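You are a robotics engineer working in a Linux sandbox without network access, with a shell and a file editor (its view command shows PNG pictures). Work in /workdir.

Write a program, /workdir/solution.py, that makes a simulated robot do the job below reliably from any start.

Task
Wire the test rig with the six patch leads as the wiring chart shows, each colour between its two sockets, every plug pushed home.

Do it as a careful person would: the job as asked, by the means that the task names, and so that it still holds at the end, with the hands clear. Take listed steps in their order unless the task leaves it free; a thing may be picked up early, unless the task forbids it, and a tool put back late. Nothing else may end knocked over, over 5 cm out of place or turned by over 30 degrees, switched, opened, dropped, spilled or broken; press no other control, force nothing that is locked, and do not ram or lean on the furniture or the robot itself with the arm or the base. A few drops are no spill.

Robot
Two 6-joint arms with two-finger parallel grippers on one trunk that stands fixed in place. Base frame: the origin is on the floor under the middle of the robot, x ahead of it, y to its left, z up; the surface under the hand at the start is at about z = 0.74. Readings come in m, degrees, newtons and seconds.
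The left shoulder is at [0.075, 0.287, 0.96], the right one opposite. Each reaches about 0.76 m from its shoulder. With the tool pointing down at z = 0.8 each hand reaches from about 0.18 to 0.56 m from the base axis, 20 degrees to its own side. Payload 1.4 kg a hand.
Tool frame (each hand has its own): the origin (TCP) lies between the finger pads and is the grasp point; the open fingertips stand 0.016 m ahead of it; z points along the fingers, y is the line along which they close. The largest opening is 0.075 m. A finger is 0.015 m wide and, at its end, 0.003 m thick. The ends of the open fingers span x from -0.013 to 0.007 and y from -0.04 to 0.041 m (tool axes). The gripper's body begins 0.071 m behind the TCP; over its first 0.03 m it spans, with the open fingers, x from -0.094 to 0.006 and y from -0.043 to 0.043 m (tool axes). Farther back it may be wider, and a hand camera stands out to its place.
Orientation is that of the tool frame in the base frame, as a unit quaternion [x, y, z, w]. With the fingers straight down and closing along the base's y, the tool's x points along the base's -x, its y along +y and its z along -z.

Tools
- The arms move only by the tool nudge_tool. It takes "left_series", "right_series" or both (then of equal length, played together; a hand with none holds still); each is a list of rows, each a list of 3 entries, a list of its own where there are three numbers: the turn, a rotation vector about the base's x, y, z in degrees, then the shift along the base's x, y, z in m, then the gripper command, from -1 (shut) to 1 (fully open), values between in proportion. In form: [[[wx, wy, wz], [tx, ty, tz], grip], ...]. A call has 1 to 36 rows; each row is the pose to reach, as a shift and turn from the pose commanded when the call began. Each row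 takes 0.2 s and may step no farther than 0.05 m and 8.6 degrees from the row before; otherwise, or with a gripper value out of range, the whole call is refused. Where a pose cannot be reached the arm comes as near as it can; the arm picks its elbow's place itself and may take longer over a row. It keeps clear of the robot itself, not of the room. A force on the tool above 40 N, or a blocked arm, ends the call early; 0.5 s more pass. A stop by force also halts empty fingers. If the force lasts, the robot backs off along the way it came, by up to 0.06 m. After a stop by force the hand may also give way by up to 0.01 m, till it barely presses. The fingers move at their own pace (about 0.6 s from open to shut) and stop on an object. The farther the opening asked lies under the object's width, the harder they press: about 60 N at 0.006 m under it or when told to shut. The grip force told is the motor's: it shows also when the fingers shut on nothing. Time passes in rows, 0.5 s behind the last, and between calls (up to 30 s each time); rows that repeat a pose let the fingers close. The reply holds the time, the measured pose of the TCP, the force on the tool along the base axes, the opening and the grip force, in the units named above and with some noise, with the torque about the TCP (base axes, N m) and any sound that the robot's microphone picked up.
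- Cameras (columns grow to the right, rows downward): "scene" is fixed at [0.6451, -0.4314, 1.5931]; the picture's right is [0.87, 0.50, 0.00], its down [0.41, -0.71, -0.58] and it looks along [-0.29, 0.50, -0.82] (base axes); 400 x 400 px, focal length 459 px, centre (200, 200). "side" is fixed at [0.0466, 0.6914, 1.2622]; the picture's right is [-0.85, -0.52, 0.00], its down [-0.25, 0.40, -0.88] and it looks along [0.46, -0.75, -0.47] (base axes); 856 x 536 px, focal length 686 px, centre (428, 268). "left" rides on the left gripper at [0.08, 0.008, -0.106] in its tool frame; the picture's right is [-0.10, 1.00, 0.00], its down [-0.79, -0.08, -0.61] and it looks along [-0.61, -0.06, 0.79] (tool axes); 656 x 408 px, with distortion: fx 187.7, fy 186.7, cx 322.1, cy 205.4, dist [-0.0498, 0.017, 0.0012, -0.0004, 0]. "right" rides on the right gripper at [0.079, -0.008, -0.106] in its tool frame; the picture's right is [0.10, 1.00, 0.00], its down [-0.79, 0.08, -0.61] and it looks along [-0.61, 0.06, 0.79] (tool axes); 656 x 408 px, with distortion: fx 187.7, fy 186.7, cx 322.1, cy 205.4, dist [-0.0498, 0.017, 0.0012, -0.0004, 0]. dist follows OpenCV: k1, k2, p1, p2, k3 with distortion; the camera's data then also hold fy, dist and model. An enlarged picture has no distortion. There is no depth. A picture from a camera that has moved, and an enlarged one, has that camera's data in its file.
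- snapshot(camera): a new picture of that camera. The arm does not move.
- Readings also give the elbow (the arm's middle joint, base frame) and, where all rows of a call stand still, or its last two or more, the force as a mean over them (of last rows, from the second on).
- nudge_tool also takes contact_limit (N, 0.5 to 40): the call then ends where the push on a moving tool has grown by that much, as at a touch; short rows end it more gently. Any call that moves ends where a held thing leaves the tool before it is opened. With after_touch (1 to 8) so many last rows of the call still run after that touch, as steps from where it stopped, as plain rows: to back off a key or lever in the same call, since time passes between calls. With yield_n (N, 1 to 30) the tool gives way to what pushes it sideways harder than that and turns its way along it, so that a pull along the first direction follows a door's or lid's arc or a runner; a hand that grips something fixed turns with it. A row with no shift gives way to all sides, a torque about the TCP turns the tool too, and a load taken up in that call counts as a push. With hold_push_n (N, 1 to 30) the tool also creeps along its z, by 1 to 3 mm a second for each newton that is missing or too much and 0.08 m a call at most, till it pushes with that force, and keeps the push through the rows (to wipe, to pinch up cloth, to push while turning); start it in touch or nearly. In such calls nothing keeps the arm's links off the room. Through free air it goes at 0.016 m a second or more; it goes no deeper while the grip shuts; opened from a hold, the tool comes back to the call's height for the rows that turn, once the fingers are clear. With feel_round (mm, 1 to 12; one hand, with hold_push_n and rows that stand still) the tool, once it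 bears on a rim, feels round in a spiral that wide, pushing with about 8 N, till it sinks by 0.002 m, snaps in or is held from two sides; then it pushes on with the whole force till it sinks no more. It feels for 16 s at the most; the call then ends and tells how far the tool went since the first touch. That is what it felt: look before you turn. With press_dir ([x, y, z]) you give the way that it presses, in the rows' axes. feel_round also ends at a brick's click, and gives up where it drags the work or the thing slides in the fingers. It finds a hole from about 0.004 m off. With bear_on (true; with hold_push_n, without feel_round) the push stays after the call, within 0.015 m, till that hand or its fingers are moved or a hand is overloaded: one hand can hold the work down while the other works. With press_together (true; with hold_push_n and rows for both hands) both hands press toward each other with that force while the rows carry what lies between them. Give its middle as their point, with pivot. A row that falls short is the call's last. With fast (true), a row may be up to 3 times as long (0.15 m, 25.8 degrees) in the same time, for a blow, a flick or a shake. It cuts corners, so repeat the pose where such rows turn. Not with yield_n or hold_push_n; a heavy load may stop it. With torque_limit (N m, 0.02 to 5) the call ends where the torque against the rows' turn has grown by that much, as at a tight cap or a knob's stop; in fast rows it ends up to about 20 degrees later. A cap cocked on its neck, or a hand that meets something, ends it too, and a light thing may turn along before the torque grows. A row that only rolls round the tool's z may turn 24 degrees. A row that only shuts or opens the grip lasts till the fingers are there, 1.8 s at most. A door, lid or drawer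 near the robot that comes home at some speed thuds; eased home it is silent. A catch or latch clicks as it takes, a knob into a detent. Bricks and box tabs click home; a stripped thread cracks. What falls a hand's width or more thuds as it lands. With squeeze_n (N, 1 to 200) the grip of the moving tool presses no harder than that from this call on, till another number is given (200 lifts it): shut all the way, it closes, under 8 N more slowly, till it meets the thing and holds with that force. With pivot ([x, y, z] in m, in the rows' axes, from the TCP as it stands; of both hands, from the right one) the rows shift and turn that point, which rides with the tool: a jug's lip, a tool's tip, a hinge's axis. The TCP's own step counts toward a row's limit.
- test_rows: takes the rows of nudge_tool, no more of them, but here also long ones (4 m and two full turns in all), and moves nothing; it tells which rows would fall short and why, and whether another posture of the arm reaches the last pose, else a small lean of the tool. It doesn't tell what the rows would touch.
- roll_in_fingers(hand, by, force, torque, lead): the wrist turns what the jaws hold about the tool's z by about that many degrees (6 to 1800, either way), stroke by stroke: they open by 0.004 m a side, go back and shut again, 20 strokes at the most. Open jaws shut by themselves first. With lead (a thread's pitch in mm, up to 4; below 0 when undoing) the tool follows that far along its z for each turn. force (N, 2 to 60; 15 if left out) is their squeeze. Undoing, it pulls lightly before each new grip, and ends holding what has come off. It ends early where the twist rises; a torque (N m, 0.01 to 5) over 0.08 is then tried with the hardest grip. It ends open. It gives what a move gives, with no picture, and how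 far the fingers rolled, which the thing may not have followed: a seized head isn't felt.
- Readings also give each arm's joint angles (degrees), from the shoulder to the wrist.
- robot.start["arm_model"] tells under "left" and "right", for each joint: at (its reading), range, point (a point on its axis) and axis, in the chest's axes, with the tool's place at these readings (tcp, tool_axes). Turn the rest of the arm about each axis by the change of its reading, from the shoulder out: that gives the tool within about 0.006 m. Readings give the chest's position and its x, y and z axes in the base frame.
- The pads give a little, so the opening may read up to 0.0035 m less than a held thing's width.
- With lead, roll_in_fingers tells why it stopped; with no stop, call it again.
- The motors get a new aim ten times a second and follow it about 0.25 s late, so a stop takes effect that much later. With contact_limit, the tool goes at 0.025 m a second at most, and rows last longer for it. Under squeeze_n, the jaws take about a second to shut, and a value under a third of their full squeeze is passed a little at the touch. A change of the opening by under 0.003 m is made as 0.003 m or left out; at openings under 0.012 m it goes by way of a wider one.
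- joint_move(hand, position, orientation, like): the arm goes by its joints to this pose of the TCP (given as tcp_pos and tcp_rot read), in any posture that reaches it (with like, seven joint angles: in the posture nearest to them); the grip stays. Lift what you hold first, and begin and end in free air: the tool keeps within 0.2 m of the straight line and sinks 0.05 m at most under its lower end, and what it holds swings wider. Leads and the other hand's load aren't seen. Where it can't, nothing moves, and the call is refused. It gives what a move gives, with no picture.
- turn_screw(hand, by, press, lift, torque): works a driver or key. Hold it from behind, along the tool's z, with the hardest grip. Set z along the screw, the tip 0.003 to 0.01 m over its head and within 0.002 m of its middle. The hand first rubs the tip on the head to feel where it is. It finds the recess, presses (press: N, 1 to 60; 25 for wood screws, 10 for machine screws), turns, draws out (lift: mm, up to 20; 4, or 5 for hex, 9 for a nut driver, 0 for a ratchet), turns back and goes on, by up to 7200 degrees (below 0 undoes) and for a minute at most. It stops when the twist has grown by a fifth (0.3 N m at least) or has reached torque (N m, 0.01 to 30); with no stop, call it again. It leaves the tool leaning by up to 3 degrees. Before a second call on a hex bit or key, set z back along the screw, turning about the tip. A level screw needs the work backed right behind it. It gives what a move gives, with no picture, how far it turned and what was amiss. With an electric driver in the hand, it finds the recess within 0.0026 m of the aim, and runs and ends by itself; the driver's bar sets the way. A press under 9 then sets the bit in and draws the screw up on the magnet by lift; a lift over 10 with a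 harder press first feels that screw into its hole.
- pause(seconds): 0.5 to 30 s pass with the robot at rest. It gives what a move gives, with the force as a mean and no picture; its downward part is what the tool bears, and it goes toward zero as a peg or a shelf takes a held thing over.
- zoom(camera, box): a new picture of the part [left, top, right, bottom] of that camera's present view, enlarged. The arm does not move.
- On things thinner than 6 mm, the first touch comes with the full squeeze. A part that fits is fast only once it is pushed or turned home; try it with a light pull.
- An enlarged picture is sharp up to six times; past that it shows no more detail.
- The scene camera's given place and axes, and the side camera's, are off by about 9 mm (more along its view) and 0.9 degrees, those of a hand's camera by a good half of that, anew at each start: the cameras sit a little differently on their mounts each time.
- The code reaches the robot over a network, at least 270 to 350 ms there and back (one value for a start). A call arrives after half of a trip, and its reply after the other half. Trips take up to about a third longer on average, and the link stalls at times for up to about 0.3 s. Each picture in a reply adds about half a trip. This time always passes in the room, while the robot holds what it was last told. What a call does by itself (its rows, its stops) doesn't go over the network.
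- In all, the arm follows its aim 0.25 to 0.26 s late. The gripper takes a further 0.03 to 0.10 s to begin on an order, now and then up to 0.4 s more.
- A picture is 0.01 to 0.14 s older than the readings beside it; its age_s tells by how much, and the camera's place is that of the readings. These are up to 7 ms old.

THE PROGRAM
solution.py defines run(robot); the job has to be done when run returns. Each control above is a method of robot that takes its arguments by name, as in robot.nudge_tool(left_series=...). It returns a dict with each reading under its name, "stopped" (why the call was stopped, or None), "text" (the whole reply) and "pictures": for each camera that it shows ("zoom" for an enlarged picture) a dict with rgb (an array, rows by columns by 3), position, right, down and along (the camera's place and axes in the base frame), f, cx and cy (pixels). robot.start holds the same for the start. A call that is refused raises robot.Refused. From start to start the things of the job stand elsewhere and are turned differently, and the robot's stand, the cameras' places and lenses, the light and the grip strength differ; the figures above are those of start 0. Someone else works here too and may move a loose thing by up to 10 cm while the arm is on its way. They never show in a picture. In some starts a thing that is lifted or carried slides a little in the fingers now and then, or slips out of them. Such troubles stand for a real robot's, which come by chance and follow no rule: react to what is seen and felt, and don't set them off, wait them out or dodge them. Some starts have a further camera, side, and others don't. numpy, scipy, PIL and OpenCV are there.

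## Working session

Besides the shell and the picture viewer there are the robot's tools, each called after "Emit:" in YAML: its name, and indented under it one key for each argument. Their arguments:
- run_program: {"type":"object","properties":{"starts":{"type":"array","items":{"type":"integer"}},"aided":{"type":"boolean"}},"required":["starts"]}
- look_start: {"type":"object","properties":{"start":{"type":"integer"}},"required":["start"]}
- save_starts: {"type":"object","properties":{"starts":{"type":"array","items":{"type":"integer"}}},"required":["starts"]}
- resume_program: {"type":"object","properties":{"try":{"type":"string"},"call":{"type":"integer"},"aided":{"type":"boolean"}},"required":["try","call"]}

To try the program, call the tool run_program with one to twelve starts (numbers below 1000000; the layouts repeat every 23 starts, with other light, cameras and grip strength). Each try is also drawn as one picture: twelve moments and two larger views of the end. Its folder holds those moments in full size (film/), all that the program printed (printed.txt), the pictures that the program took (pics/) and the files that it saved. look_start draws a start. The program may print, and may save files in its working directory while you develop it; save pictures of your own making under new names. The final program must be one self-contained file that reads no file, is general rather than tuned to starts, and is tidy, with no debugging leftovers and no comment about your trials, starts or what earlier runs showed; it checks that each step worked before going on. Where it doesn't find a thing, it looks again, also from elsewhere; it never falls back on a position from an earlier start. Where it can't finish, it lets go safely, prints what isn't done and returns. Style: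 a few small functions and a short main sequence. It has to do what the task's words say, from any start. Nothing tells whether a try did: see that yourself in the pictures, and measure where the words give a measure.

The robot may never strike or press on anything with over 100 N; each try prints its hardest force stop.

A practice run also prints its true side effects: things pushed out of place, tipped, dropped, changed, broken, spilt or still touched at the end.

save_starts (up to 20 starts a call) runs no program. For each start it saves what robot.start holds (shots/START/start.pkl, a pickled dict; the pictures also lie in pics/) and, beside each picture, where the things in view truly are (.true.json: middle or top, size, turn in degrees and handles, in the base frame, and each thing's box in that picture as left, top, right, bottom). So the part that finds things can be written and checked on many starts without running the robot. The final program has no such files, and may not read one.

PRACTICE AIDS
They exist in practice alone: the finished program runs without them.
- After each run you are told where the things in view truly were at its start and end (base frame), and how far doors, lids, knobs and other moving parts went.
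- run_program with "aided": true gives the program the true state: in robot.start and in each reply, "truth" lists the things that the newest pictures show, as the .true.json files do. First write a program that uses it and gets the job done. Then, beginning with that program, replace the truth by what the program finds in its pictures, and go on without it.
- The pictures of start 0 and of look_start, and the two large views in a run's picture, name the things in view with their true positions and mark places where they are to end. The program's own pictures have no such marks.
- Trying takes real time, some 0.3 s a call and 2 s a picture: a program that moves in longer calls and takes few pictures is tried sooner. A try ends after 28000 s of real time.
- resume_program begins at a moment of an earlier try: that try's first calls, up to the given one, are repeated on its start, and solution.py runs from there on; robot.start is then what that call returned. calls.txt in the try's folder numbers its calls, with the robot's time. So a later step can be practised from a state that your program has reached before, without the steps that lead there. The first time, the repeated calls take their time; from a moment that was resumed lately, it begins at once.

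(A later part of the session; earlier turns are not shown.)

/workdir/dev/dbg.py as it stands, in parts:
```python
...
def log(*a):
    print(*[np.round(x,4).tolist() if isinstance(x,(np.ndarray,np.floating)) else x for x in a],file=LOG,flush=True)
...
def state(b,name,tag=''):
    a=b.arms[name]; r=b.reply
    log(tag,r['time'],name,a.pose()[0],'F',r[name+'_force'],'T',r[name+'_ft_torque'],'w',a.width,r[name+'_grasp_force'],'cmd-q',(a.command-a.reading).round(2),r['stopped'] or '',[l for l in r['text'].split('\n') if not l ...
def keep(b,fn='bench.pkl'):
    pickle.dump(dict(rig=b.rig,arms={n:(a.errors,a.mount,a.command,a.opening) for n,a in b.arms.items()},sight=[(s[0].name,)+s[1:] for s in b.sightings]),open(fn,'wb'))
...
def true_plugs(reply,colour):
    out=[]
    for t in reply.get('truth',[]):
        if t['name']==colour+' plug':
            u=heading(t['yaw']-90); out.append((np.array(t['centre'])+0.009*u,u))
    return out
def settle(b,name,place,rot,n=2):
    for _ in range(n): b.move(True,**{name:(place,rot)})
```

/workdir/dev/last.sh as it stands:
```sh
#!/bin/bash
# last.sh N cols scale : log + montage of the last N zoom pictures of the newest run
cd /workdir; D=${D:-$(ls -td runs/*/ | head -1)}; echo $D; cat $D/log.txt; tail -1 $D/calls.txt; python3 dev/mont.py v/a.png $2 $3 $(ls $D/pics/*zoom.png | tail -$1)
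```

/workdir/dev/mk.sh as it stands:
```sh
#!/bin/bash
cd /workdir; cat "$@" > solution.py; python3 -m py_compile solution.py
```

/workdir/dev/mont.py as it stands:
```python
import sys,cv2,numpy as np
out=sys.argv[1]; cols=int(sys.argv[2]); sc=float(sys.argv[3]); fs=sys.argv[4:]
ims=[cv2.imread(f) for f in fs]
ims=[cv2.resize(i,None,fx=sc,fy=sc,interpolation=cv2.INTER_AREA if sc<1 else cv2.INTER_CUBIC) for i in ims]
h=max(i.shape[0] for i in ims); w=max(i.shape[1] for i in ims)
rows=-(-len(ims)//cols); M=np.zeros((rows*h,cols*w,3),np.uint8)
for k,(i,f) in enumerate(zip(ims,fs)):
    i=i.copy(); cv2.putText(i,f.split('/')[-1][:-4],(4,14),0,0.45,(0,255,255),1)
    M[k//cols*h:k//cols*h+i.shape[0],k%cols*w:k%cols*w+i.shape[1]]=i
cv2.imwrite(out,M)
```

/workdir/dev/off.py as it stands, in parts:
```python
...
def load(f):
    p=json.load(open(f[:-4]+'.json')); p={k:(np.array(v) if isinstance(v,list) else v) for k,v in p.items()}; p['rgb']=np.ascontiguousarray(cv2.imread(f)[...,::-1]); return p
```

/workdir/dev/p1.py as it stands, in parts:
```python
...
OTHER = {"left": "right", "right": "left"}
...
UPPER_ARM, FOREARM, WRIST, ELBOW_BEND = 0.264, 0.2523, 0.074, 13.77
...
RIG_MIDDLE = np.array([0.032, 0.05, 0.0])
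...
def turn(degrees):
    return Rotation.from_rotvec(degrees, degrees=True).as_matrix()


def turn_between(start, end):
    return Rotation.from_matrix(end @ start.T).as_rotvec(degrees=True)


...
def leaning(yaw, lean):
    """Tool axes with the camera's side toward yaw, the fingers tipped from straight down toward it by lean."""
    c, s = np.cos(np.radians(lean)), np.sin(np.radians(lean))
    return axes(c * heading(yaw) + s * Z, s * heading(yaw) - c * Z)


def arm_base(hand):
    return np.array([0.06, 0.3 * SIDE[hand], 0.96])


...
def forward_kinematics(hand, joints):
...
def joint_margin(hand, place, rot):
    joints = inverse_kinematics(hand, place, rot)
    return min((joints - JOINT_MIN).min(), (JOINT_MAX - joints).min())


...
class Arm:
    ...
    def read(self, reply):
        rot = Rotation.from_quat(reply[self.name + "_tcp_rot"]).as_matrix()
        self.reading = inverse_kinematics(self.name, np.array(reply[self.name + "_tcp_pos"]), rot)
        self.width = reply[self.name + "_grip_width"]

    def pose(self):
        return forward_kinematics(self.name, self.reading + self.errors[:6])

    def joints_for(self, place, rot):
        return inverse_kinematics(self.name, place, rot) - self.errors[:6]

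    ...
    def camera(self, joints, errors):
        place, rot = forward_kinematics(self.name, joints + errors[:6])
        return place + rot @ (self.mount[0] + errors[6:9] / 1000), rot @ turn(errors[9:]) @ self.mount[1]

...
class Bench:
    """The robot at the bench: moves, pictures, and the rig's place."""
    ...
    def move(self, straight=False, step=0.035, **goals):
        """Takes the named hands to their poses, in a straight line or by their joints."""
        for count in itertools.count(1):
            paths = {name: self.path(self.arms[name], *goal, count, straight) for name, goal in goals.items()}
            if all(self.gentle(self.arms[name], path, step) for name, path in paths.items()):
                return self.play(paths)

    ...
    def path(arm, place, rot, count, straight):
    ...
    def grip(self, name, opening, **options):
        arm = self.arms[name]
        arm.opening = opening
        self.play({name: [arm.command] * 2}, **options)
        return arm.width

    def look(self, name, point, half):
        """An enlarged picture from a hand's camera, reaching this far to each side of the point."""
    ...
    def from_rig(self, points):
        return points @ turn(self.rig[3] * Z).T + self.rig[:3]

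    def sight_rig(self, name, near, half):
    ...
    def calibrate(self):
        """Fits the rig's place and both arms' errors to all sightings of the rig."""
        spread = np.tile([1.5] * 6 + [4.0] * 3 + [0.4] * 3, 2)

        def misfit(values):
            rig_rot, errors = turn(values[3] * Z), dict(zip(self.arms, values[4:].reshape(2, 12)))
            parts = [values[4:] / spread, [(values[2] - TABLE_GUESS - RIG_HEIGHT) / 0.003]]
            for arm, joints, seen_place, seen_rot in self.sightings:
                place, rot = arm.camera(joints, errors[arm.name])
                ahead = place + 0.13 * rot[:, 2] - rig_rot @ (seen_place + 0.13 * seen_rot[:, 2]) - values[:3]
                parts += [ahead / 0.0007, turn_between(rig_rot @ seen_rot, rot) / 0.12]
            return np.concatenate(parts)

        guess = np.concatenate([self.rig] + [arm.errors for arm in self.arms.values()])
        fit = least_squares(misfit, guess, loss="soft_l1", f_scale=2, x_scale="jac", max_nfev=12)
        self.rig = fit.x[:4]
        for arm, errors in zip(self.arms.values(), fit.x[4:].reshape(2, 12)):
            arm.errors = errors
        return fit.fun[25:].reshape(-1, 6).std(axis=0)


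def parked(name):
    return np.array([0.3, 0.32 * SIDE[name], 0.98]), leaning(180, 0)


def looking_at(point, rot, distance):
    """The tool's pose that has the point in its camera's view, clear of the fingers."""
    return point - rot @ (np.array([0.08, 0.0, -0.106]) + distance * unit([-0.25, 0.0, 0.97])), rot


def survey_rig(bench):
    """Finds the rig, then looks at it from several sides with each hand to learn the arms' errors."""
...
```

View /workdir/v/a.png

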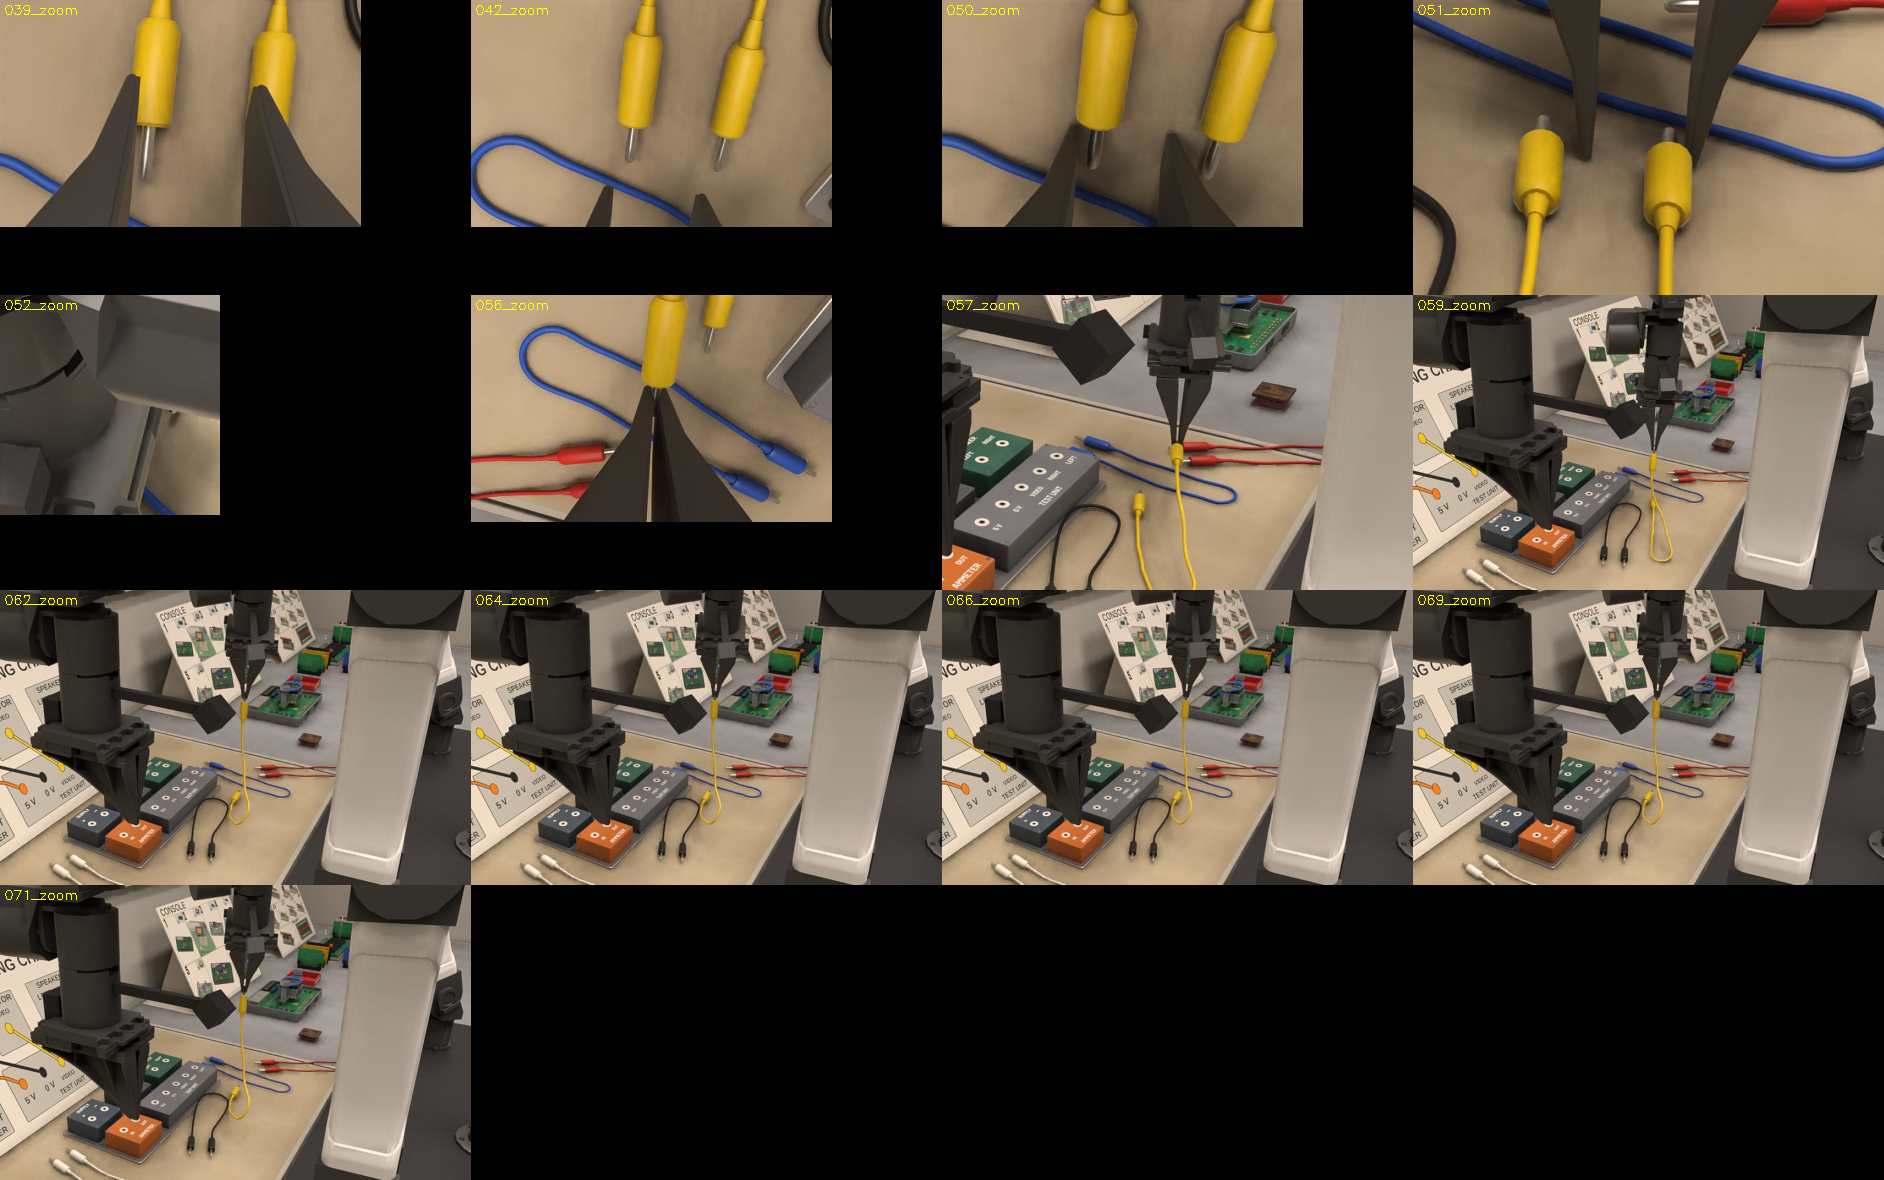

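```bash
cd /workdir; cat > dev/t2.py <<'EOF'
import sys;sys.path.insert(0,'dev')
from p1 import *; from off import *
import p1,time
d=pickle.load(open(sys.argv[1]+'/bench.pkl','rb'))
class R: start=pickle.load(open('shots/0/start.pkl','rb'))
b=Bench(R); b.rig=d['rig']
for n,a in b.arms.items(): a.errors,a.mount,a.command,a.opening=d['arms'][n]
b.sightings=[(b.arms[s[0]],)+s[1:] for s in d['sight']]
for k in range(3):
    t=time.time();print(b.calibrate().round(2),b.rig.round(4),time.time()-t)
for n,a in b.arms.items(): print(a.errors.round(2))
for arm,j,p,r in b.sightings:
    P,Rr=arm.camera(j,arm.errors); print(arm.name,j.round(),((P-b.from_rig(p))*1e3).round(1),turn_between(turn(b.rig[3]*Z)@r,Rr).round(2))
EOF
python3 dev/t2.py runs/007_start0
```

```text
[0.91 1.5  0.95 0.93 0.36 0.88] [ 0.4425 -0.0629  0.777  -0.4345] 0.6307649612426758
[0.91 1.5  0.95 0.93 0.36 0.88] [ 0.4425 -0.0629  0.777  -0.4345] 0.12376618385314941
[0.91 1.5  0.95 0.93 0.36 0.88] [ 0.4425 -0.0629  0.777  -0.4345] 0.25049448013305664
[-0.8  -0.06  0.29  0.93  1.47 -1.81 -3.06  0.15  2.93 -0.24 -0.08 -0.12]
[-0.07 -0.2   0.7   1.34 -0.91 -1.37 -3.4  -4.18  5.54  0.13 -0.26 -0.01]
left [-36.  25.  74.  62.   5. -15.] [ 1.3  1.5 -0.1] [0.13 0.04 0.1 ]
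left [-49.  17. 105.  25.  24. -32.] [-0.4 -0.2  0.8] [-0.16  0.03  0.19]
left [-26.  24.  82.  51. -20.  40.] [ 0.6  0.7 -0.5] [0.03 0.04 0.01]
left [-25.  55.  37.  82. -29.  78.] [ 0.2  0.6 -0.6] [-0.07  0.04 -0.07]
left [-28.  19. 108.  15. -21.  25.] [-0.5 -1.7  0. ] [-0.02 -0.08 -0.1 ]
left [-38.  45.  59.  57.   3.  -8.] [-0.5 -0.8  0.6] [ 0.01  0.02 -0.16]
right [37. 26. 70. 65. -6. 16.] [ 0.7 -0.7  0.2] [-0.09  0.03  0.06]
right [ 45.  12. 112.  22. -22.  29.] [-0.2 -0.1  1.5] [ 0.27  0.08 -0.15]
right [ 22.  21.  86.  52.  22. -44.] [ 0.7 -0.9 -1. ] [-0.04  0.01 -0.05]
right [ 21.  51.  45.  80.  30. -82.] [-0.1 -0.6 -0.5] [0.07 0.01 0.02]
right [ 24.  17. 111.  16.  24. -29.] [-0.5  1.3  0. ] [0.07 0.02 0.05]
right [34. 39. 69. 52. -1.  4.] [-0.5  0.8  0.2] [-0.1  -0.06  0.12]
```

```bash
cd /workdir; python3 - <<'EOF'
s=open('dev/p1.py').read()
s=s.replace('''loss="soft_l1", f_scale=2, x_scale="jac", max_nfev=12)''','''method="lm")''')
open('dev/p1.py','w').write(s)
EOF
cat >> dev/dbg.py <<'EOF'
def tr(b,colour,tag='',name=None,cam='side'):
    r=b.robot.snapshot(camera=cam)
    ts=[t for t in r.get('truth',[]) if t['name']==colour+' plug']
    log('  truth',tag,[(t['centre'],t['yaw'],t.get('tilt')) for t in ts], b.arms[name].pose()[0] if name else '', b.arms[name].width if name else '')
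EOF
cat > dev/e6.py <<'EOF'
def run(robot):
    b=Bench(robot); t=time.time()
    log('fit',survey_rig(b),len(b.sightings),'rig',b.rig,time.time()-t)
    keep(b)
    for back,sq in ((0.026,60),(0.026,8),(0.026,2),(0.037,8)):
        r=robot.snapshot(camera='side')
        f,u=min(true_plugs(r,'yellow'),key=lambda p:p[0][0])
        if u[1]>0: u=-u; f=f+0.018*u
        R=leaning(np.degrees(np.arctan2(-u[1],-u[0])),0); P=f-u*(back+0.003); P[2]=0.7585
        b.grip('right',0.03)
        b.move(right=(P+0.04*Z,R))
        settle(b,'right',P,R); state(b,'right',P)
        b.look('right',f,0.04)
        b.grip('right',0.0,squeeze_n=sq); state(b,'right','shut'); tr(b,'yellow',(back,sq),'right')
        for dz in (0.04,0.12):
            b.move(True,right=(P+dz*Z,R)); tr(b,'yellow',dz,'right')
        b.look('right',b.arms['right'].pose()[0],0.04); b.look('left',b.arms['right'].pose()[0],0.05)
        b.move(True,right=(P+0.025*Z,R)); b.move(True,right=(P+0.0*Z,R)); tr(b,'yellow','down','right')
        b.grip('right',0.03,squeeze_n=200); b.move(True,right=(P+0.05*Z,R))
    log(time.time()-t)
EOF
dev/mk.sh dev/p1.py dev/dbg.py dev/e6.py
```

```text
(no output)
```

Emit:
run_program:
  starts: [0]
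  aided: true

```text
start 0: the program ran to its end; ended at 127 s after 104 calls; force stops 1, the hardest at 40 N; side effects: none; picture: runs/008_start0/film.png
truly, at the start (base frame, m): red patch lead middle [0.254, -0.335, 0.742]; red plug middle [0.354, -0.288, 0.746], turned 124.0 degrees; red plug middle [0.335, -0.259, 0.746], turned 124.0 degrees; orange patch lead middle [0.279, 0.238, 0.742]; orange plug middle [0.39, 0.243, 0.746], turned 101.0 degrees; orange plug middle [0.383, 0.276, 0.746], turned 101.0 degrees; black patch lead middle [0.371, -0.047, 0.744]; black plug middle [0.353, 0.063, 0.746], turned -157.0 degrees; black plug middle [0.322, 0.049, 0.746], turned -157.0 degrees; yellow patch lead middle [0.298, -0.048, 0.742]; yellow plug middle [0.319, -0.157, 0.746], turned 20.0 degrees; yellow plug middle [0.351, -0.145, 0.746], turned 20.0 degrees; white patch lead middle [0.397, 0.208, 0.742]; white plug middle [0.501, 0.18, 0.746], turned 78.0 degrees; white plug middle [0.508, 0.214, 0.746], turned 78.0 degrees; blue patch lead middle [0.347, -0.213, 0.742]
truly, at the end (base frame, m): red patch lead middle [0.254, -0.335, 0.742]; red plug middle [0.354, -0.288, 0.746], turned 124.0 degrees; red plug middle [0.335, -0.259, 0.746], turned 124.0 degrees; orange patch lead middle [0.279, 0.238, 0.742]; orange plug middle [0.39, 0.243, 0.746], turned 101.0 degrees; orange plug middle [0.383, 0.276, 0.746], turned 101.0 degrees; black patch lead middle [0.371, -0.047, 0.744]; black plug middle [0.353, 0.063, 0.746], turned -157.0 degrees; black plug middle [0.322, 0.049, 0.746], turned -157.0 degrees; yellow patch lead middle [0.297, -0.052, 0.742]; yellow plug middle [0.32, -0.16, 0.746], turned 19.0 degrees; yellow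 plug middle [0.36, -0.145, 0.746], turned 27.0 degrees; white patch lead middle [0.397, 0.208, 0.742]; white plug middle [0.501, 0.18, 0.746], turned 78.0 degrees; white plug middle [0.508, 0.214, 0.746], turned 78.0 degrees; blue patch lead middle [0.347, -0.213, 0.742]
stopped: stopped in row 2 (right hand): the force on the tool passed its limit at 40 N (the readings are from after the stop); the commanded pose is now the measured one
```

```bash
cd /workdir; dev/last.sh 12 3 0.6
```

```text
runs/008_start0/
fit [0.9949, 1.5113, 0.9275, 0.8925, 0.3449, 0.9243] 12 rig [0.4424, -0.063, 0.7766, -0.4542] 33.44948482513428
[0.3122, -0.1382, 0.7585] 51.6 right [0.3115, -0.1386, 0.7587] F [-3.8, 0.0, 0.7] T [-0.01, 0.0, -0.01] w 0.03 0.0 cmd-q [-0.2, 0.36, -0.39, -0.47, 0.05, 0.11]  
shut 53.7 right [0.312, -0.1385, 0.7588] F [-1.1, 0.4, 0.6] T [-0.01, 0.03, -0.03] w 0.0105 59.7 cmd-q [-0.22, 0.4, -0.41, -0.33, 0.09, 0.09]  
  truth (0.026, 60) [([0.329, -0.153, 0.746], 20.0, 90), ([0.351, -0.145, 0.746], 20.0, 90)] [0.312, -0.1385, 0.7588] 0.0105
  truth 0.04 [([0.328, -0.154, 0.786], 20.0, 90), ([0.351, -0.145, 0.746], 19.0, 90)] [0.3112, -0.1378, 0.7988] 0.0105
  truth 0.12 [([0.327, -0.154, 0.866], 20.0, 90), ([0.356, -0.144, 0.746], 25.0, 88)] [0.3113, -0.1393, 0.8781] 0.0105
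  truth down [([0.327, -0.154, 0.746], 20.0, 90), ([0.351, -0.146, 0.746], 20.0, 90)] [0.3106, -0.1389, 0.7581] 0.0105
[0.3198, -0.1353, 0.7585] 71.0 right [0.3213, -0.1347, 0.7658] F [-2.8, -1.3, 9.3] T [-0.1, -0.01, -0.06] w 0.0294 0.0 cmd-q [-0.21, 2.16, -0.34, -1.39, -0.36, -0.01]  ['stops so far: 1, the hardest at 40 N']
shut 74.4 right [0.3238, -0.1333, 0.76] F [0.4, 0.7, 0.8] T [0.03, 0.08, 0.02] w 0.0 8.3 cmd-q [-0.12, 0.47, 0.52, -0.85, -0.6, 0.23]  ['stops so far: 1, the hardest at 40 N']
  truth (0.026, 8) [([0.329, -0.153, 0.746], 23.0, 90), ([0.352, -0.145, 0.746], 21.0, 90)] [0.3238, -0.1333, 0.76] 0.0
  truth 0.04 [([0.329, -0.153, 0.746], 23.0, 90), ([0.352, -0.145, 0.746], 21.0, 90)] [0.3187, -0.1348, 0.7984] 0.0
  truth 0.12 [([0.329, -0.153, 0.746], 23.0, 90), ([0.352, -0.145, 0.746], 21.0, 90)] [0.3192, -0.1357, 0.8778] 0.0
  truth down [([0.329, -0.153, 0.746], 23.0, 90), ([0.352, -0.145, 0.746], 21.0, 90)] [0.3213, -0.1352, 0.7587] 0.0
[0.2988, -0.1434, 0.7585] 91.7 right [0.2965, -0.1441, 0.7565] F [0.9, -0.7, -2.4] T [-0.02, 0.02, 0.0] w 0.03 0.0 cmd-q [0.21, -1.1, -0.66, 0.56, -0.06, 0.54]  ['stops so far: 1, the hardest at 40 N']
shut 94.8 right [0.2977, -0.1433, 0.7579] F [0.6, -0.2, 0.2] T [-0.03, -0.02, 0.05] w 0.0115 3.5 cmd-q [0.15, -0.86, -0.56, 0.48, -0.06, 0.38]  ['stops so far: 1, the hardest at 40 N']
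  truth (0.026, 2) [([0.312, -0.161, 0.746], 12.0, 90), ([0.359, -0.143, 0.746], 22.0, 90)] [0.2977, -0.1433, 0.7579] 0.0115
  truth 0.04 [([0.313, -0.161, 0.786], 12.0, 90), ([0.359, -0.143, 0.746], 22.0, 90)] [0.2988, -0.1446, 0.7974] 0.0115
  truth 0.12 [([0.311, -0.162, 0.866], 12.0, 90), ([0.364, -0.142, 0.746], 29.0, 89)] [0.2978, -0.144, 0.8775] 0.0115
  truth down [([0.312, -0.161, 0.746], 12.0, 90), ([0.36, -0.144, 0.746], 27.0, 90)] [0.2976, -0.1445, 0.7571] 0.0115
[0.3045, -0.1319, 0.7585] 112.0 right [0.3035, -0.132, 0.7581] F [-1.6, -1.4, -0.3] T [0.04, 0.04, 0.0] w 0.0294 0.0 cmd-q [0.16, -0.15, -0.61, 0.21, -0.28, 0.33]  ['stops so far: 1, the hardest at 40 N']
shut 115.0 right [0.3042, -0.1324, 0.7581] F [-2.5, -0.9, 0.3] T [0.0, 0.0, 0.0] w 0.0105 20.0 cmd-q [0.17, -0.09, -0.63, 0.26, -0.07, 0.17]  ['stops so far: 1, the hardest at 40 N']
  truth (0.037, 8) [([0.323, -0.16, 0.746], 17.0, 90), ([0.36, -0.144, 0.746], 27.0, 90)] [0.3042, -0.1324, 0.7581] 0.0105
  truth 0.04 [([0.322, -0.159, 0.786], 18.0, 90), ([0.36, -0.145, 0.746], 25.0, 90)] [0.3042, -0.1332, 0.7983] 0.0105
  truth 0.12 [([0.32, -0.16, 0.866], 16.0, 93), ([0.364, -0.143, 0.746], 27.0, 90)] [0.3023, -0.1327, 0.8774] 0.0105
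  truth down [([0.32, -0.16, 0.747], 16.0, 93), ([0.36, -0.145, 0.746], 27.0, 90)] [0.3015, -0.1332, 0.7576] 0.0105
144.45294880867004
104 127.1 s nudge_tool
```

View /workdir/v/a.png

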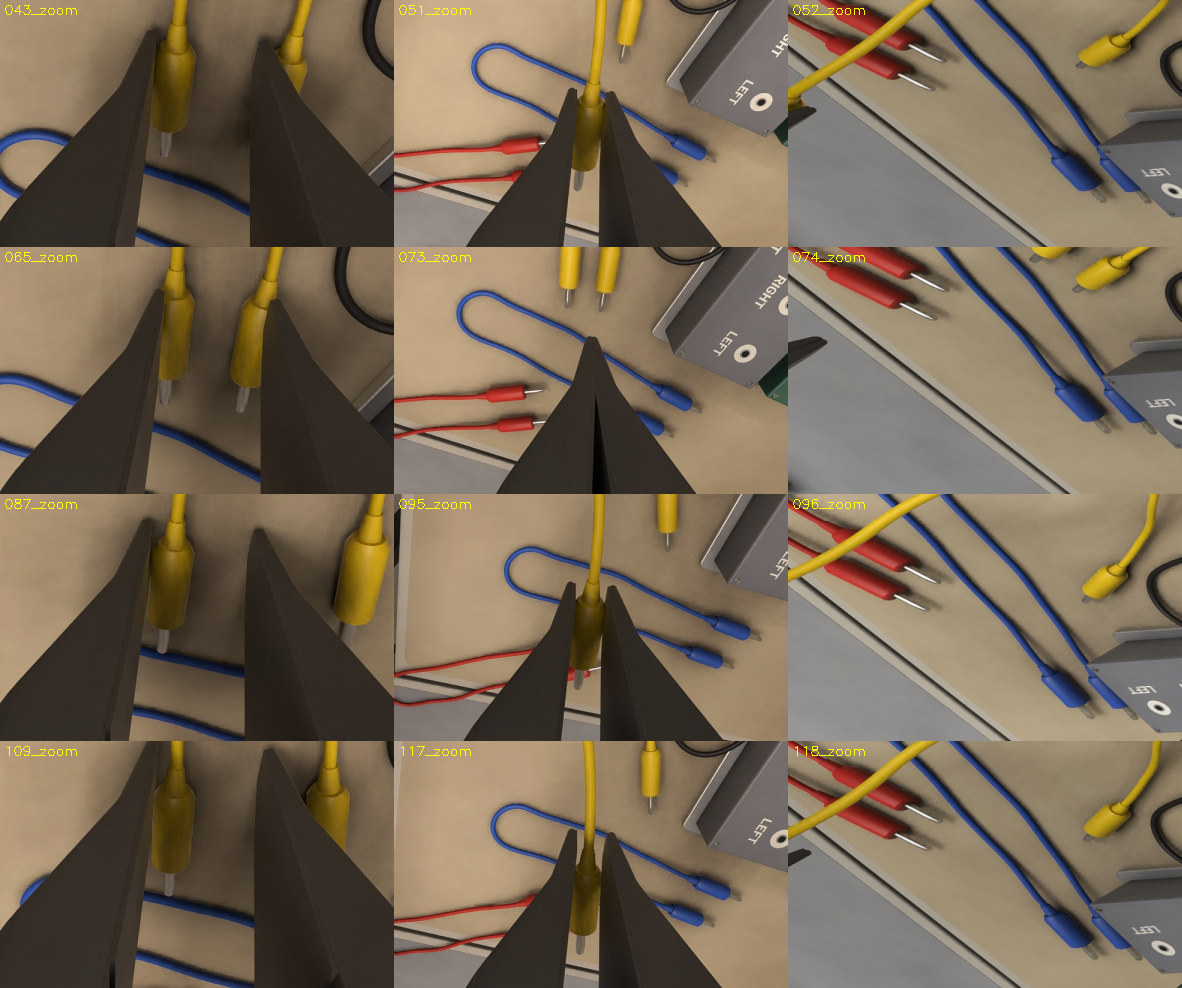

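```bash
cd /workdir; cat > dev/e7.py <<'EOF'
def run(robot):
    b=Bench(robot); t=time.time(); rng=np.random.default_rng(3)
    log('fit',survey_rig(b),len(b.sightings),'rig',b.rig,time.time()-t)
    C=b.from_rig(RIG_MIDDLE); data=[]; fing=[]; tops=[]
    for name,sg in (('right',-1),('left',1)):
        b.move(**{name:parked(name)}); b.move(**{OTHER[name]:(np.array([0.25,-sg*0.45,0.97]),leaning(180,0))}); arm=b.arms[name]; k=0
        while k<30:
            p=np.array([rng.uniform(0.24,0.52),sg*rng.uniform(-0.1,0.38),rng.uniform(0.84,0.98)]); R=leaning(rng.uniform(0,360),rng.uniform(-45,40))
            R=turn(R[:,0]*rng.uniform(-25,25))@R
            if joint_margin(name,p,R)<6: continue
            cam=p+R@[0.08,0,-0.106]; d=R.T@(C-cam); dist=np.linalg.norm(d); d/=dist
            if dist>0.42 or dist<0.18 or cam[2]<0.88 or d[2]<0.55 or d[0]>0.08 or (d[0]<-0.35 and abs(d[1])<0.45): continue
            if (p+R@[-0.094,0,-0.07])[2]<0.84 or (p+R@[-0.094,0,-0.07])[0]>0.58 or cam[0]>0.56: continue
            q=arm.joints_for(p,R)
            if min(min(forward_kinematics(name,arm.reading+s*(q-arm.reading))[0][2] for s in np.linspace(0,1,9)),1)<0.83: continue
            before=arm.reading.copy(); b.move(**{name:(p,R)}); k+=1
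            if b.sight_rig(name,C,0.14): data.append((name,)+b.sightings[-1][1:]+(arm.command.copy(),arm.reading.copy(),before))
        b.move(**{name:(np.array([0.3,sg*0.2,0.83]),leaning(180,20))})
        for o in (0.0,0.03,0.075):
            b.grip(name,o); v=b.look(name,arm.pose()[0]+arm.pose()[1][:,2]*0.012,max(0.02,o*0.45)); fing.append((name,arm.width,v.picture,arm.mount))
        for col in ('yellow','black','white' if sg>0 else 'red'):
            f,u=true_plugs(robot.start,col)[0] if true_plugs(robot.start,col) else (None,None)
            if f is None: continue
            for yaw in (180,110,250):
                pose=looking_at(f,leaning(yaw,0),0.22)
                if joint_margin(name,*pose)>5:
                    b.move(**{name:pose}); v=b.look(name,f,0.05); tops.append((name,col,v.picture,true_plugs(robot.start,col),arm.command.copy(),arm.reading.copy()))
        b.grip(name,0.0)
    keep(b); pickle.dump((data,fing,tops),open('data.pkl','wb'))
    log(len(data),time.time()-t)
EOF
dev/mk.sh dev/p1.py dev/dbg.py dev/e7.py
```

```text
(no output)
```

Emit:
run_program:
  starts: [0,2,4]
  aided: true

```text
start 0: the program ran to its end; ended at 359 s after 190 calls; force stops 0; side effects: none; picture: runs/009_start0/film.png
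truly, at the start (base frame, m): red patch lead middle [0.254, -0.335, 0.742]; red plug middle [0.354, -0.288, 0.746], turned 124.0 degrees; red plug middle [0.335, -0.259, 0.746], turned 124.0 degrees; orange patch lead middle [0.279, 0.238, 0.742]; orange plug middle [0.39, 0.243, 0.746], turned 101.0 degrees; orange plug middle [0.383, 0.276, 0.746], turned 101.0 degrees; black patch lead middle [0.371, -0.047, 0.744]; black plug middle [0.353, 0.063, 0.746], turned -157.0 degrees; black plug middle [0.322, 0.049, 0.746], turned -157.0 degrees; yellow patch lead middle [0.298, -0.048, 0.742]; yellow plug middle [0.319, -0.157, 0.746], turned 20.0 degrees; yellow plug middle [0.351, -0.145, 0.746], turned 20.0 degrees; white patch lead middle [0.397, 0.208, 0.742]; white plug middle [0.501, 0.18, 0.746], turned 78.0 degrees; white plug middle [0.508, 0.214, 0.746], turned 78.0 degrees; blue patch lead middle [0.347, -0.213, 0.742]
truly, at the end (base frame, m): red patch lead middle [0.254, -0.335, 0.742]; red plug middle [0.354, -0.288, 0.746], turned 124.0 degrees; red plug middle [0.335, -0.259, 0.746], turned 124.0 degrees; orange patch lead middle [0.279, 0.238, 0.742]; orange plug middle [0.39, 0.243, 0.746], turned 101.0 degrees; orange plug middle [0.383, 0.276, 0.746], turned 101.0 degrees; black patch lead middle [0.371, -0.047, 0.744]; black plug middle [0.353, 0.063, 0.746], turned -157.0 degrees; black plug middle [0.322, 0.049, 0.746], turned -157.0 degrees; yellow patch lead middle [0.298, -0.048, 0.742]; yellow plug middle [0.319, -0.157, 0.746], turned 20.0 degrees; yellow plug middle [0.351, -0.145, 0.746], turned 20.0 degrees; white patch lead middle [0.397, 0.208, 0.742]; white plug middle [0.501, 0.18, 0.746], turned 78.0 degrees; white plug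 middle [0.508, 0.214, 0.746], turned 78.0 degrees; blue patch lead middle [0.347, -0.213, 0.742]

start 2: the program ran to its end; ended at 378 s after 198 calls; force stops 0; side effects: none; picture: runs/009_start2/film.png
truly, at the start (base frame, m): red patch lead middle [0.381, -0.293, 0.742]; red plug middle [0.489, -0.318, 0.746], turned 86.0 degrees; red plug middle [0.491, -0.284, 0.746], turned 86.0 degrees; orange patch lead middle [0.465, 0.255, 0.742]; orange plug middle [0.574, 0.236, 0.746], turned 89.0 degrees; orange plug middle [0.574, 0.27, 0.746], turned 89.0 degrees; black patch lead middle [0.348, -0.122, 0.742]; black plug middle [0.349, -0.033, 0.746], turned 167.0 degrees; black plug middle [0.315, -0.025, 0.746], turned 167.0 degrees; yellow patch lead middle [0.25, -0.02, 0.742]; yellow plug middle [0.272, -0.129, 0.746], turned 20.0 degrees; yellow plug middle [0.303, -0.117, 0.746], turned 20.0 degrees; white patch lead middle [0.279, 0.151, 0.742]; white plug middle [0.389, 0.164, 0.746], turned 106.0 degrees; white plug middle [0.38, 0.197, 0.746], turned 106.0 degrees; blue patch lead middle [0.358, -0.206, 0.742]
truly, at the end (base frame, m): red patch lead middle [0.381, -0.293, 0.742]; red plug middle [0.489, -0.318, 0.746], turned 86.0 degrees; red plug middle [0.491, -0.284, 0.746], turned 86.0 degrees; orange patch lead middle [0.465, 0.255, 0.742]; orange plug middle [0.574, 0.236, 0.746], turned 89.0 degrees; orange plug middle [0.574, 0.27, 0.746], turned 89.0 degrees; black patch lead middle [0.348, -0.122, 0.742]; black plug middle [0.349, -0.033, 0.746], turned 167.0 degrees; black plug middle [0.315, -0.025, 0.746], turned 167.0 degrees; yellow patch lead middle [0.25, -0.02, 0.742]; yellow plug middle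 [0.272, -0.129, 0.746], turned 20.0 degrees; yellow plug middle [0.303, -0.117, 0.746], turned 20.0 degrees; white patch lead middle [0.279, 0.151, 0.742]; white plug middle [0.389, 0.164, 0.746], turned 106.0 degrees; white plug middle [0.38, 0.197, 0.746], turned 106.0 degrees; blue patch lead middle [0.358, -0.206, 0.742]

start 4: the program ran to its end; ended at 353 s after 188 calls; force stops 0; side effects: none; picture: runs/009_start4/film.png
truly, at the start (base frame, m): red patch lead middle [0.434, -0.288, 0.742]; red plug middle [0.538, -0.251, 0.746], turned 119.0 degrees; red plug middle [0.522, -0.221, 0.746], turned 119.0 degrees; orange patch lead middle [0.346, 0.328, 0.742]; orange plug middle [0.452, 0.295, 0.746], turned 81.0 degrees; orange plug middle [0.457, 0.329, 0.746], turned 81.0 degrees; black patch lead middle [0.42, -0.034, 0.742]; black plug middle [0.412, 0.076, 0.746], turned -165.0 degrees; black plug middle [0.379, 0.068, 0.746], turned -165.0 degrees; yellow patch lead middle [0.288, 0.141, 0.744]; yellow plug middle [0.29, 0.03, 0.746], turned 10.0 degrees; yellow plug middle [0.323, 0.036, 0.746], turned 10.0 degrees; white patch lead middle [0.289, 0.17, 0.743]; white plug middle [0.394, 0.135, 0.746], turned 81.0 degrees; white plug middle [0.4, 0.169, 0.746], turned 81.0 degrees; blue patch lead middle [0.317, -0.192, 0.742]
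truly, at the end (base frame, m): red patch lead middle [0.434, -0.288, 0.742]; red plug middle [0.538, -0.251, 0.746], turned 119.0 degrees; red plug middle [0.522, -0.221, 0.746], turned 119.0 degrees; orange patch lead middle [0.346, 0.328, 0.742]; orange plug middle [0.452, 0.295, 0.746], turned 81.0 degrees; orange plug middle [0.457, 0.329, 0.746], turned 81.0 degrees; black patch lead middle [0.42, -0.034, 0.742]; black plug middle [0.412, 0.076, 0.746], turned -165.0 degrees; black plug middle [0.379, 0.068, 0.746], turned -165.0 degrees; yellow patch lead middle [0.288, 0.141, 0.744]; yellow plug middle [0.29, 0.03, 0.746], turned 10.0 degrees; yellow plug middle [0.323, 0.036, 0.746], turned 10.0 degrees; white patch lead middle [0.289, 0.17, 0.743]; white plug middle [0.394, 0.135, 0.746], turned 81.0 degrees; white plug middle [0.4, 0.169, 0.746], turned 81.0 degrees; blue patch lead middle [0.317, -0.192, 0.742]
```

```bash
cd /workdir
cat > dev/t3.py <<'EOF'
import sys;sys.path.insert(0,'dev')
from p1 import *; from off import *
def geom(name,q):
    # joint points/axes by numeric differentiation + gravity torque
    def com(q):
        swing,*pitches,tilt,roll=np.radians(q-np.array([0,0,ELBOW_BEND,-ELBOW_BEND,0,0])); a=np.cumsum(pitches)
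        p,R=forward_kinematics(name,q); z1=UPPER_ARM*np.cos(a[0]); z2=z1+FOREARM*np.cos(a[1]); z3=z2+WRIST*np.cos(a[2])
        return 9.8*(1.3*z1/2+1.0*(z1+z2)/2+0.45*z2+0.4*z3+0.9*((p+R@[-0.04,0,-0.09])[2]-.96))
    return np.array([(com(q+e*0.01)-com(q-e*0.01))/np.radians(0.02) for e in np.eye(6)])
for run in sorted(glob.glob('runs/009_*')):
    data,fing,tops=pickle.load(open(run+'/data.pkl','rb')); d=pickle.load(open(run+'/bench.pkl','rb'))
    G=[geom(o[0],o[1]) for o in data]
    for mode in ('off','grav','grav+lead','grav+dir','grav+sgn','grav+lead+gain','grav+lead+base'):
        def res(x):
            out=[];Rr=turn(x[3]*Z)
            for (name,q,sp,sr,cmd,rd,bef),g in zip(data,G):
                v=x[4:].reshape(2,42)[0 if name=='left' else 1]; m=d['arms'][name][1]
                dq=v[:6].copy()
                if 'grav' in mode: dq+=v[12:18]*g
                if 'lead' in mode: dq+=v[18:24]*(cmd-rd)
                if 'dir' in mode: dq+=v[18:24]*np.clip(rd-bef,-1,1)
                if 'sgn' in mode: dq+=v[18:24]*np.tanh(g/0.1)
                if 'gain' in mode: dq+=v[24:30]*(q-[0,40,80,45,0,0])/100
                p,R=forward_kinematics(name,q+dq)
                if 'base' in mode: p=arm_base(name)+v[30:33]/1000+turn(v[33:36])@(p-arm_base(name)); R=turn(v[33:36])@R
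                p,R=p+R@(m[0]+v[6:9]/1000),R@turn(v[9:12])@m[1]
                out.append(np.r_[(p+.13*R[:,2]-Rr@(sp+.13*sr[:,2])-x[:3])*1e3,turn_between(Rr@sr,R)*6])
            return np.array(out)
        sp=np.tile(np.r_[[3]*6,[8]*3,[.8]*3,[1]*6,[1]*6,[2]*6,[3]*3,[.5]*3,[1]*6],2)
        r=least_squares(lambda x:np.r_[res(x).ravel(),x[4:]/sp],np.r_[d['rig'],np.zeros(84)],method='lm'); e=res(r.x)
        print(run[-6:],len(data),'%-15s'%mode,e[:,:3].std(0).round(2),(e[:,3:].std(0)/6).round(2),'rig',r.x[:4].round(4))
        if mode in('grav+lead','grav+dir'):
            for v in r.x[4:].reshape(2,42): print('    ',v[:6].round(1),v[6:9].round(1),v[9:12].round(1),v[12:18].round(2),v[18:24].round(2))
EOF
time python3 dev/t3.py
```

```text
start0 56 off             [1.11 1.34 1.43] [0.34 0.22 0.23] rig [ 0.443  -0.0643  0.7772 -0.313 ]
start0 56 grav            [0.96 1.17 1.37] [0.28 0.13 0.23] rig [ 0.4432 -0.0643  0.7769 -0.3085]
start0 56 grav+lead       [0.74 0.9  1.26] [0.27 0.13 0.18] rig [ 0.4437 -0.0641  0.7775 -0.273 ]
     [-0.7 -0.1 -0.8  1.   1.6 -2. ] [-2.1 -0.5  4.2] [-0.1 -0.1 -0.1] [ 0.   -0.02 -0.1  -0.53  0.22  0.8 ] [-0.28 -0.05 -0.03 -0.11 -0.01 -0.16]
     [-0.3 -0.4 -0.1  1.3 -0.9 -1.7] [-1.8 -3.8  5.9] [-0.2 -0.3 -0. ] [ 0.   -0.05 -0.04 -0.51  0.83  0.64] [-0.46 -0.2  -0.08 -0.   -0.27 -0.21]
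start0 56 grav+dir        [0.71 0.84 1.3 ] [0.27 0.13 0.17] rig [ 0.4439 -0.064   0.7777 -0.28  ]
     [-0.8 -0.1 -1.   1.   1.5 -2. ] [-2.1 -0.5  4.1] [-0.1 -0.1 -0.1] [ 0.   -0.03 -0.11 -0.57  0.27  0.78] [-0.14 -0.02  0.02 -0.02 -0.06 -0.05]
     [-0.3 -0.4 -0.1  1.5 -0.9 -1.7] [-1.9 -3.8  6.1] [-0.2 -0.3 -0. ] [ 0.   -0.05 -0.04 -0.45  0.62  0.57] [-0.16 -0.11 -0.02 -0.04 -0.1  -0.07]
start0 56 grav+sgn        [0.96 1.13 1.38] [0.26 0.13 0.23] rig [ 0.4432 -0.0645  0.7767 -0.3269]
start0 56 grav+lead+gain  [0.71 0.89 1.25] [0.26 0.13 0.17] rig [ 0.4438 -0.0643  0.7785 -0.2936]
start0 56 grav+lead+base  [0.29 0.49 0.25] [0.06 0.06 0.07] rig [ 0.4425 -0.0634  0.7779 -0.2213]
start2 57 off             [0.94 1.09 1.4 ] [0.28 0.21 0.19] rig [ 0.4362 -0.0549  0.7783  0.2095]
start2 57 grav            [0.78 0.97 1.3 ] [0.24 0.1  0.19] rig [ 0.436  -0.0551  0.7788  0.198 ]
start2 57 grav+lead       [0.62 0.87 1.21] [0.22 0.11 0.16] rig [ 0.4363 -0.055   0.779   0.2305]
     [-0.3 -0.8  0.4  2.8  2.3  0.6] [ 1.   3.4 -6.2] [ 0.1 -0.2 -0. ] [ 0.   -0.03 -0.04 -0.72 -0.01  0.46] [-0.07 -0.03 -0.01 -0.05 -0.02 -0.08]
     [-0.3 -0.8  0.2  2.3  1.6  1.1] [-3.8 -0.4 -2. ] [-0.2 -0.4  0.1] [ 0.   -0.06 -0.06 -0.38  0.44  0.69] [-0.37 -0.17 -0.13 -0.11 -0.2  -0.19]
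start2 57 grav+dir        [0.67 0.74 1.2 ] [0.23 0.1  0.15] rig [ 0.4365 -0.0553  0.7793  0.1928]
     [-0.4 -0.7  0.3  2.9  2.3  0.6] [ 0.9  3.5 -6.4] [ 0.  -0.2 -0. ] [ 0.   -0.04 -0.02 -0.67  0.12  0.75] [-0.12 -0.04  0.05  0.01 -0.09 -0.03]
     [-0.3 -0.8  0.3  2.3  1.6  1.1] [-3.9 -0.5 -2.1] [-0.2 -0.4  0.1] [ 0.   -0.06 -0.05 -0.4   0.33  0.65] [-0.11 -0.13 -0.08 -0.04 -0.06 -0.09]
start2 57 grav+sgn        [0.75 0.95 1.29] [0.22 0.1  0.19] rig [ 0.436  -0.0553  0.7787  0.1793]
start2 57 grav+lead+gain  [0.6  0.84 1.19] [0.21 0.11 0.15] rig [ 0.4361 -0.0553  0.7797  0.204 ]
start2 57 grav+lead+base  [0.41 0.69 0.3 ] [0.06 0.07 0.1 ] rig [ 0.4356 -0.0548  0.7783  0.2634]
start4 59 off             [1.11 1.29 0.81] [0.22 0.21 0.18] rig [ 0.4949 -0.0169  0.7755 -0.9489]
start4 59 grav            [0.94 1.12 0.78] [0.16 0.12 0.17] rig [ 0.4946 -0.016   0.7745 -0.8721]
start4 59 grav+lead       [0.71 0.75 0.76] [0.16 0.11 0.12] rig [ 0.495  -0.0162  0.7751 -0.8791]
     [-2.3 -0.2 -0.5 -0.6  4.1 -1.7] [-7.9 -3.4  8.4] [-0.1  0.  -0.1] [ 0.   -0.05 -0.02 -0.55 -0.55 -0.  ] [-0.59 -0.07  0.01 -0.07 -0.05 -0.16]
     [-0.5  0.2  0.   1.5 -2.2  0.5] [-0.4 -2.1 -1. ] [0.1 0.5 0.1] [ 0.   -0.01 -0.   -0.45  0.27 -0.  ] [-0.57 -0.09 -0.1  -0.09 -0.25 -0.  ]
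start4 59 grav+dir        [0.68 0.71 0.75] [0.16 0.1  0.11] rig [ 0.4951 -0.0161  0.7753 -0.8732]
     [-2.3 -0.3 -0.7 -0.6  4.1 -1.8] [-8.2 -3.4  8.4] [-0.1  0.  -0.1] [ 0.   -0.05 -0.05 -0.5  -0.54  0.06] [-0.16 -0.06  0.01 -0.05 -0.03 -0.04]
     [-0.5  0.2 -0.4  1.5 -2.2  0.5] [-0.5 -2.1 -1. ] [0.1 0.5 0.1] [ 0.   -0.01 -0.06 -0.4   0.11  0.04] [-0.16 -0.05  0.   -0.06 -0.11  0.  ]
start4 59 grav+sgn        [0.9  1.11 0.78] [0.16 0.12 0.17] rig [ 0.4947 -0.0161  0.7743 -0.8874]
start4 59 grav+lead+gain  [0.56 0.71 0.77] [0.15 0.1  0.12] rig [ 0.4954 -0.0165  0.7747 -0.9016]
start4 59 grav+lead+base  [0.34 0.43 0.3 ] [0.06 0.07 0.06] rig [ 0.4938 -0.0168  0.7762 -0.9514]
real	1m52.291s
user	1m50.832s
sys	0m0.166s
```

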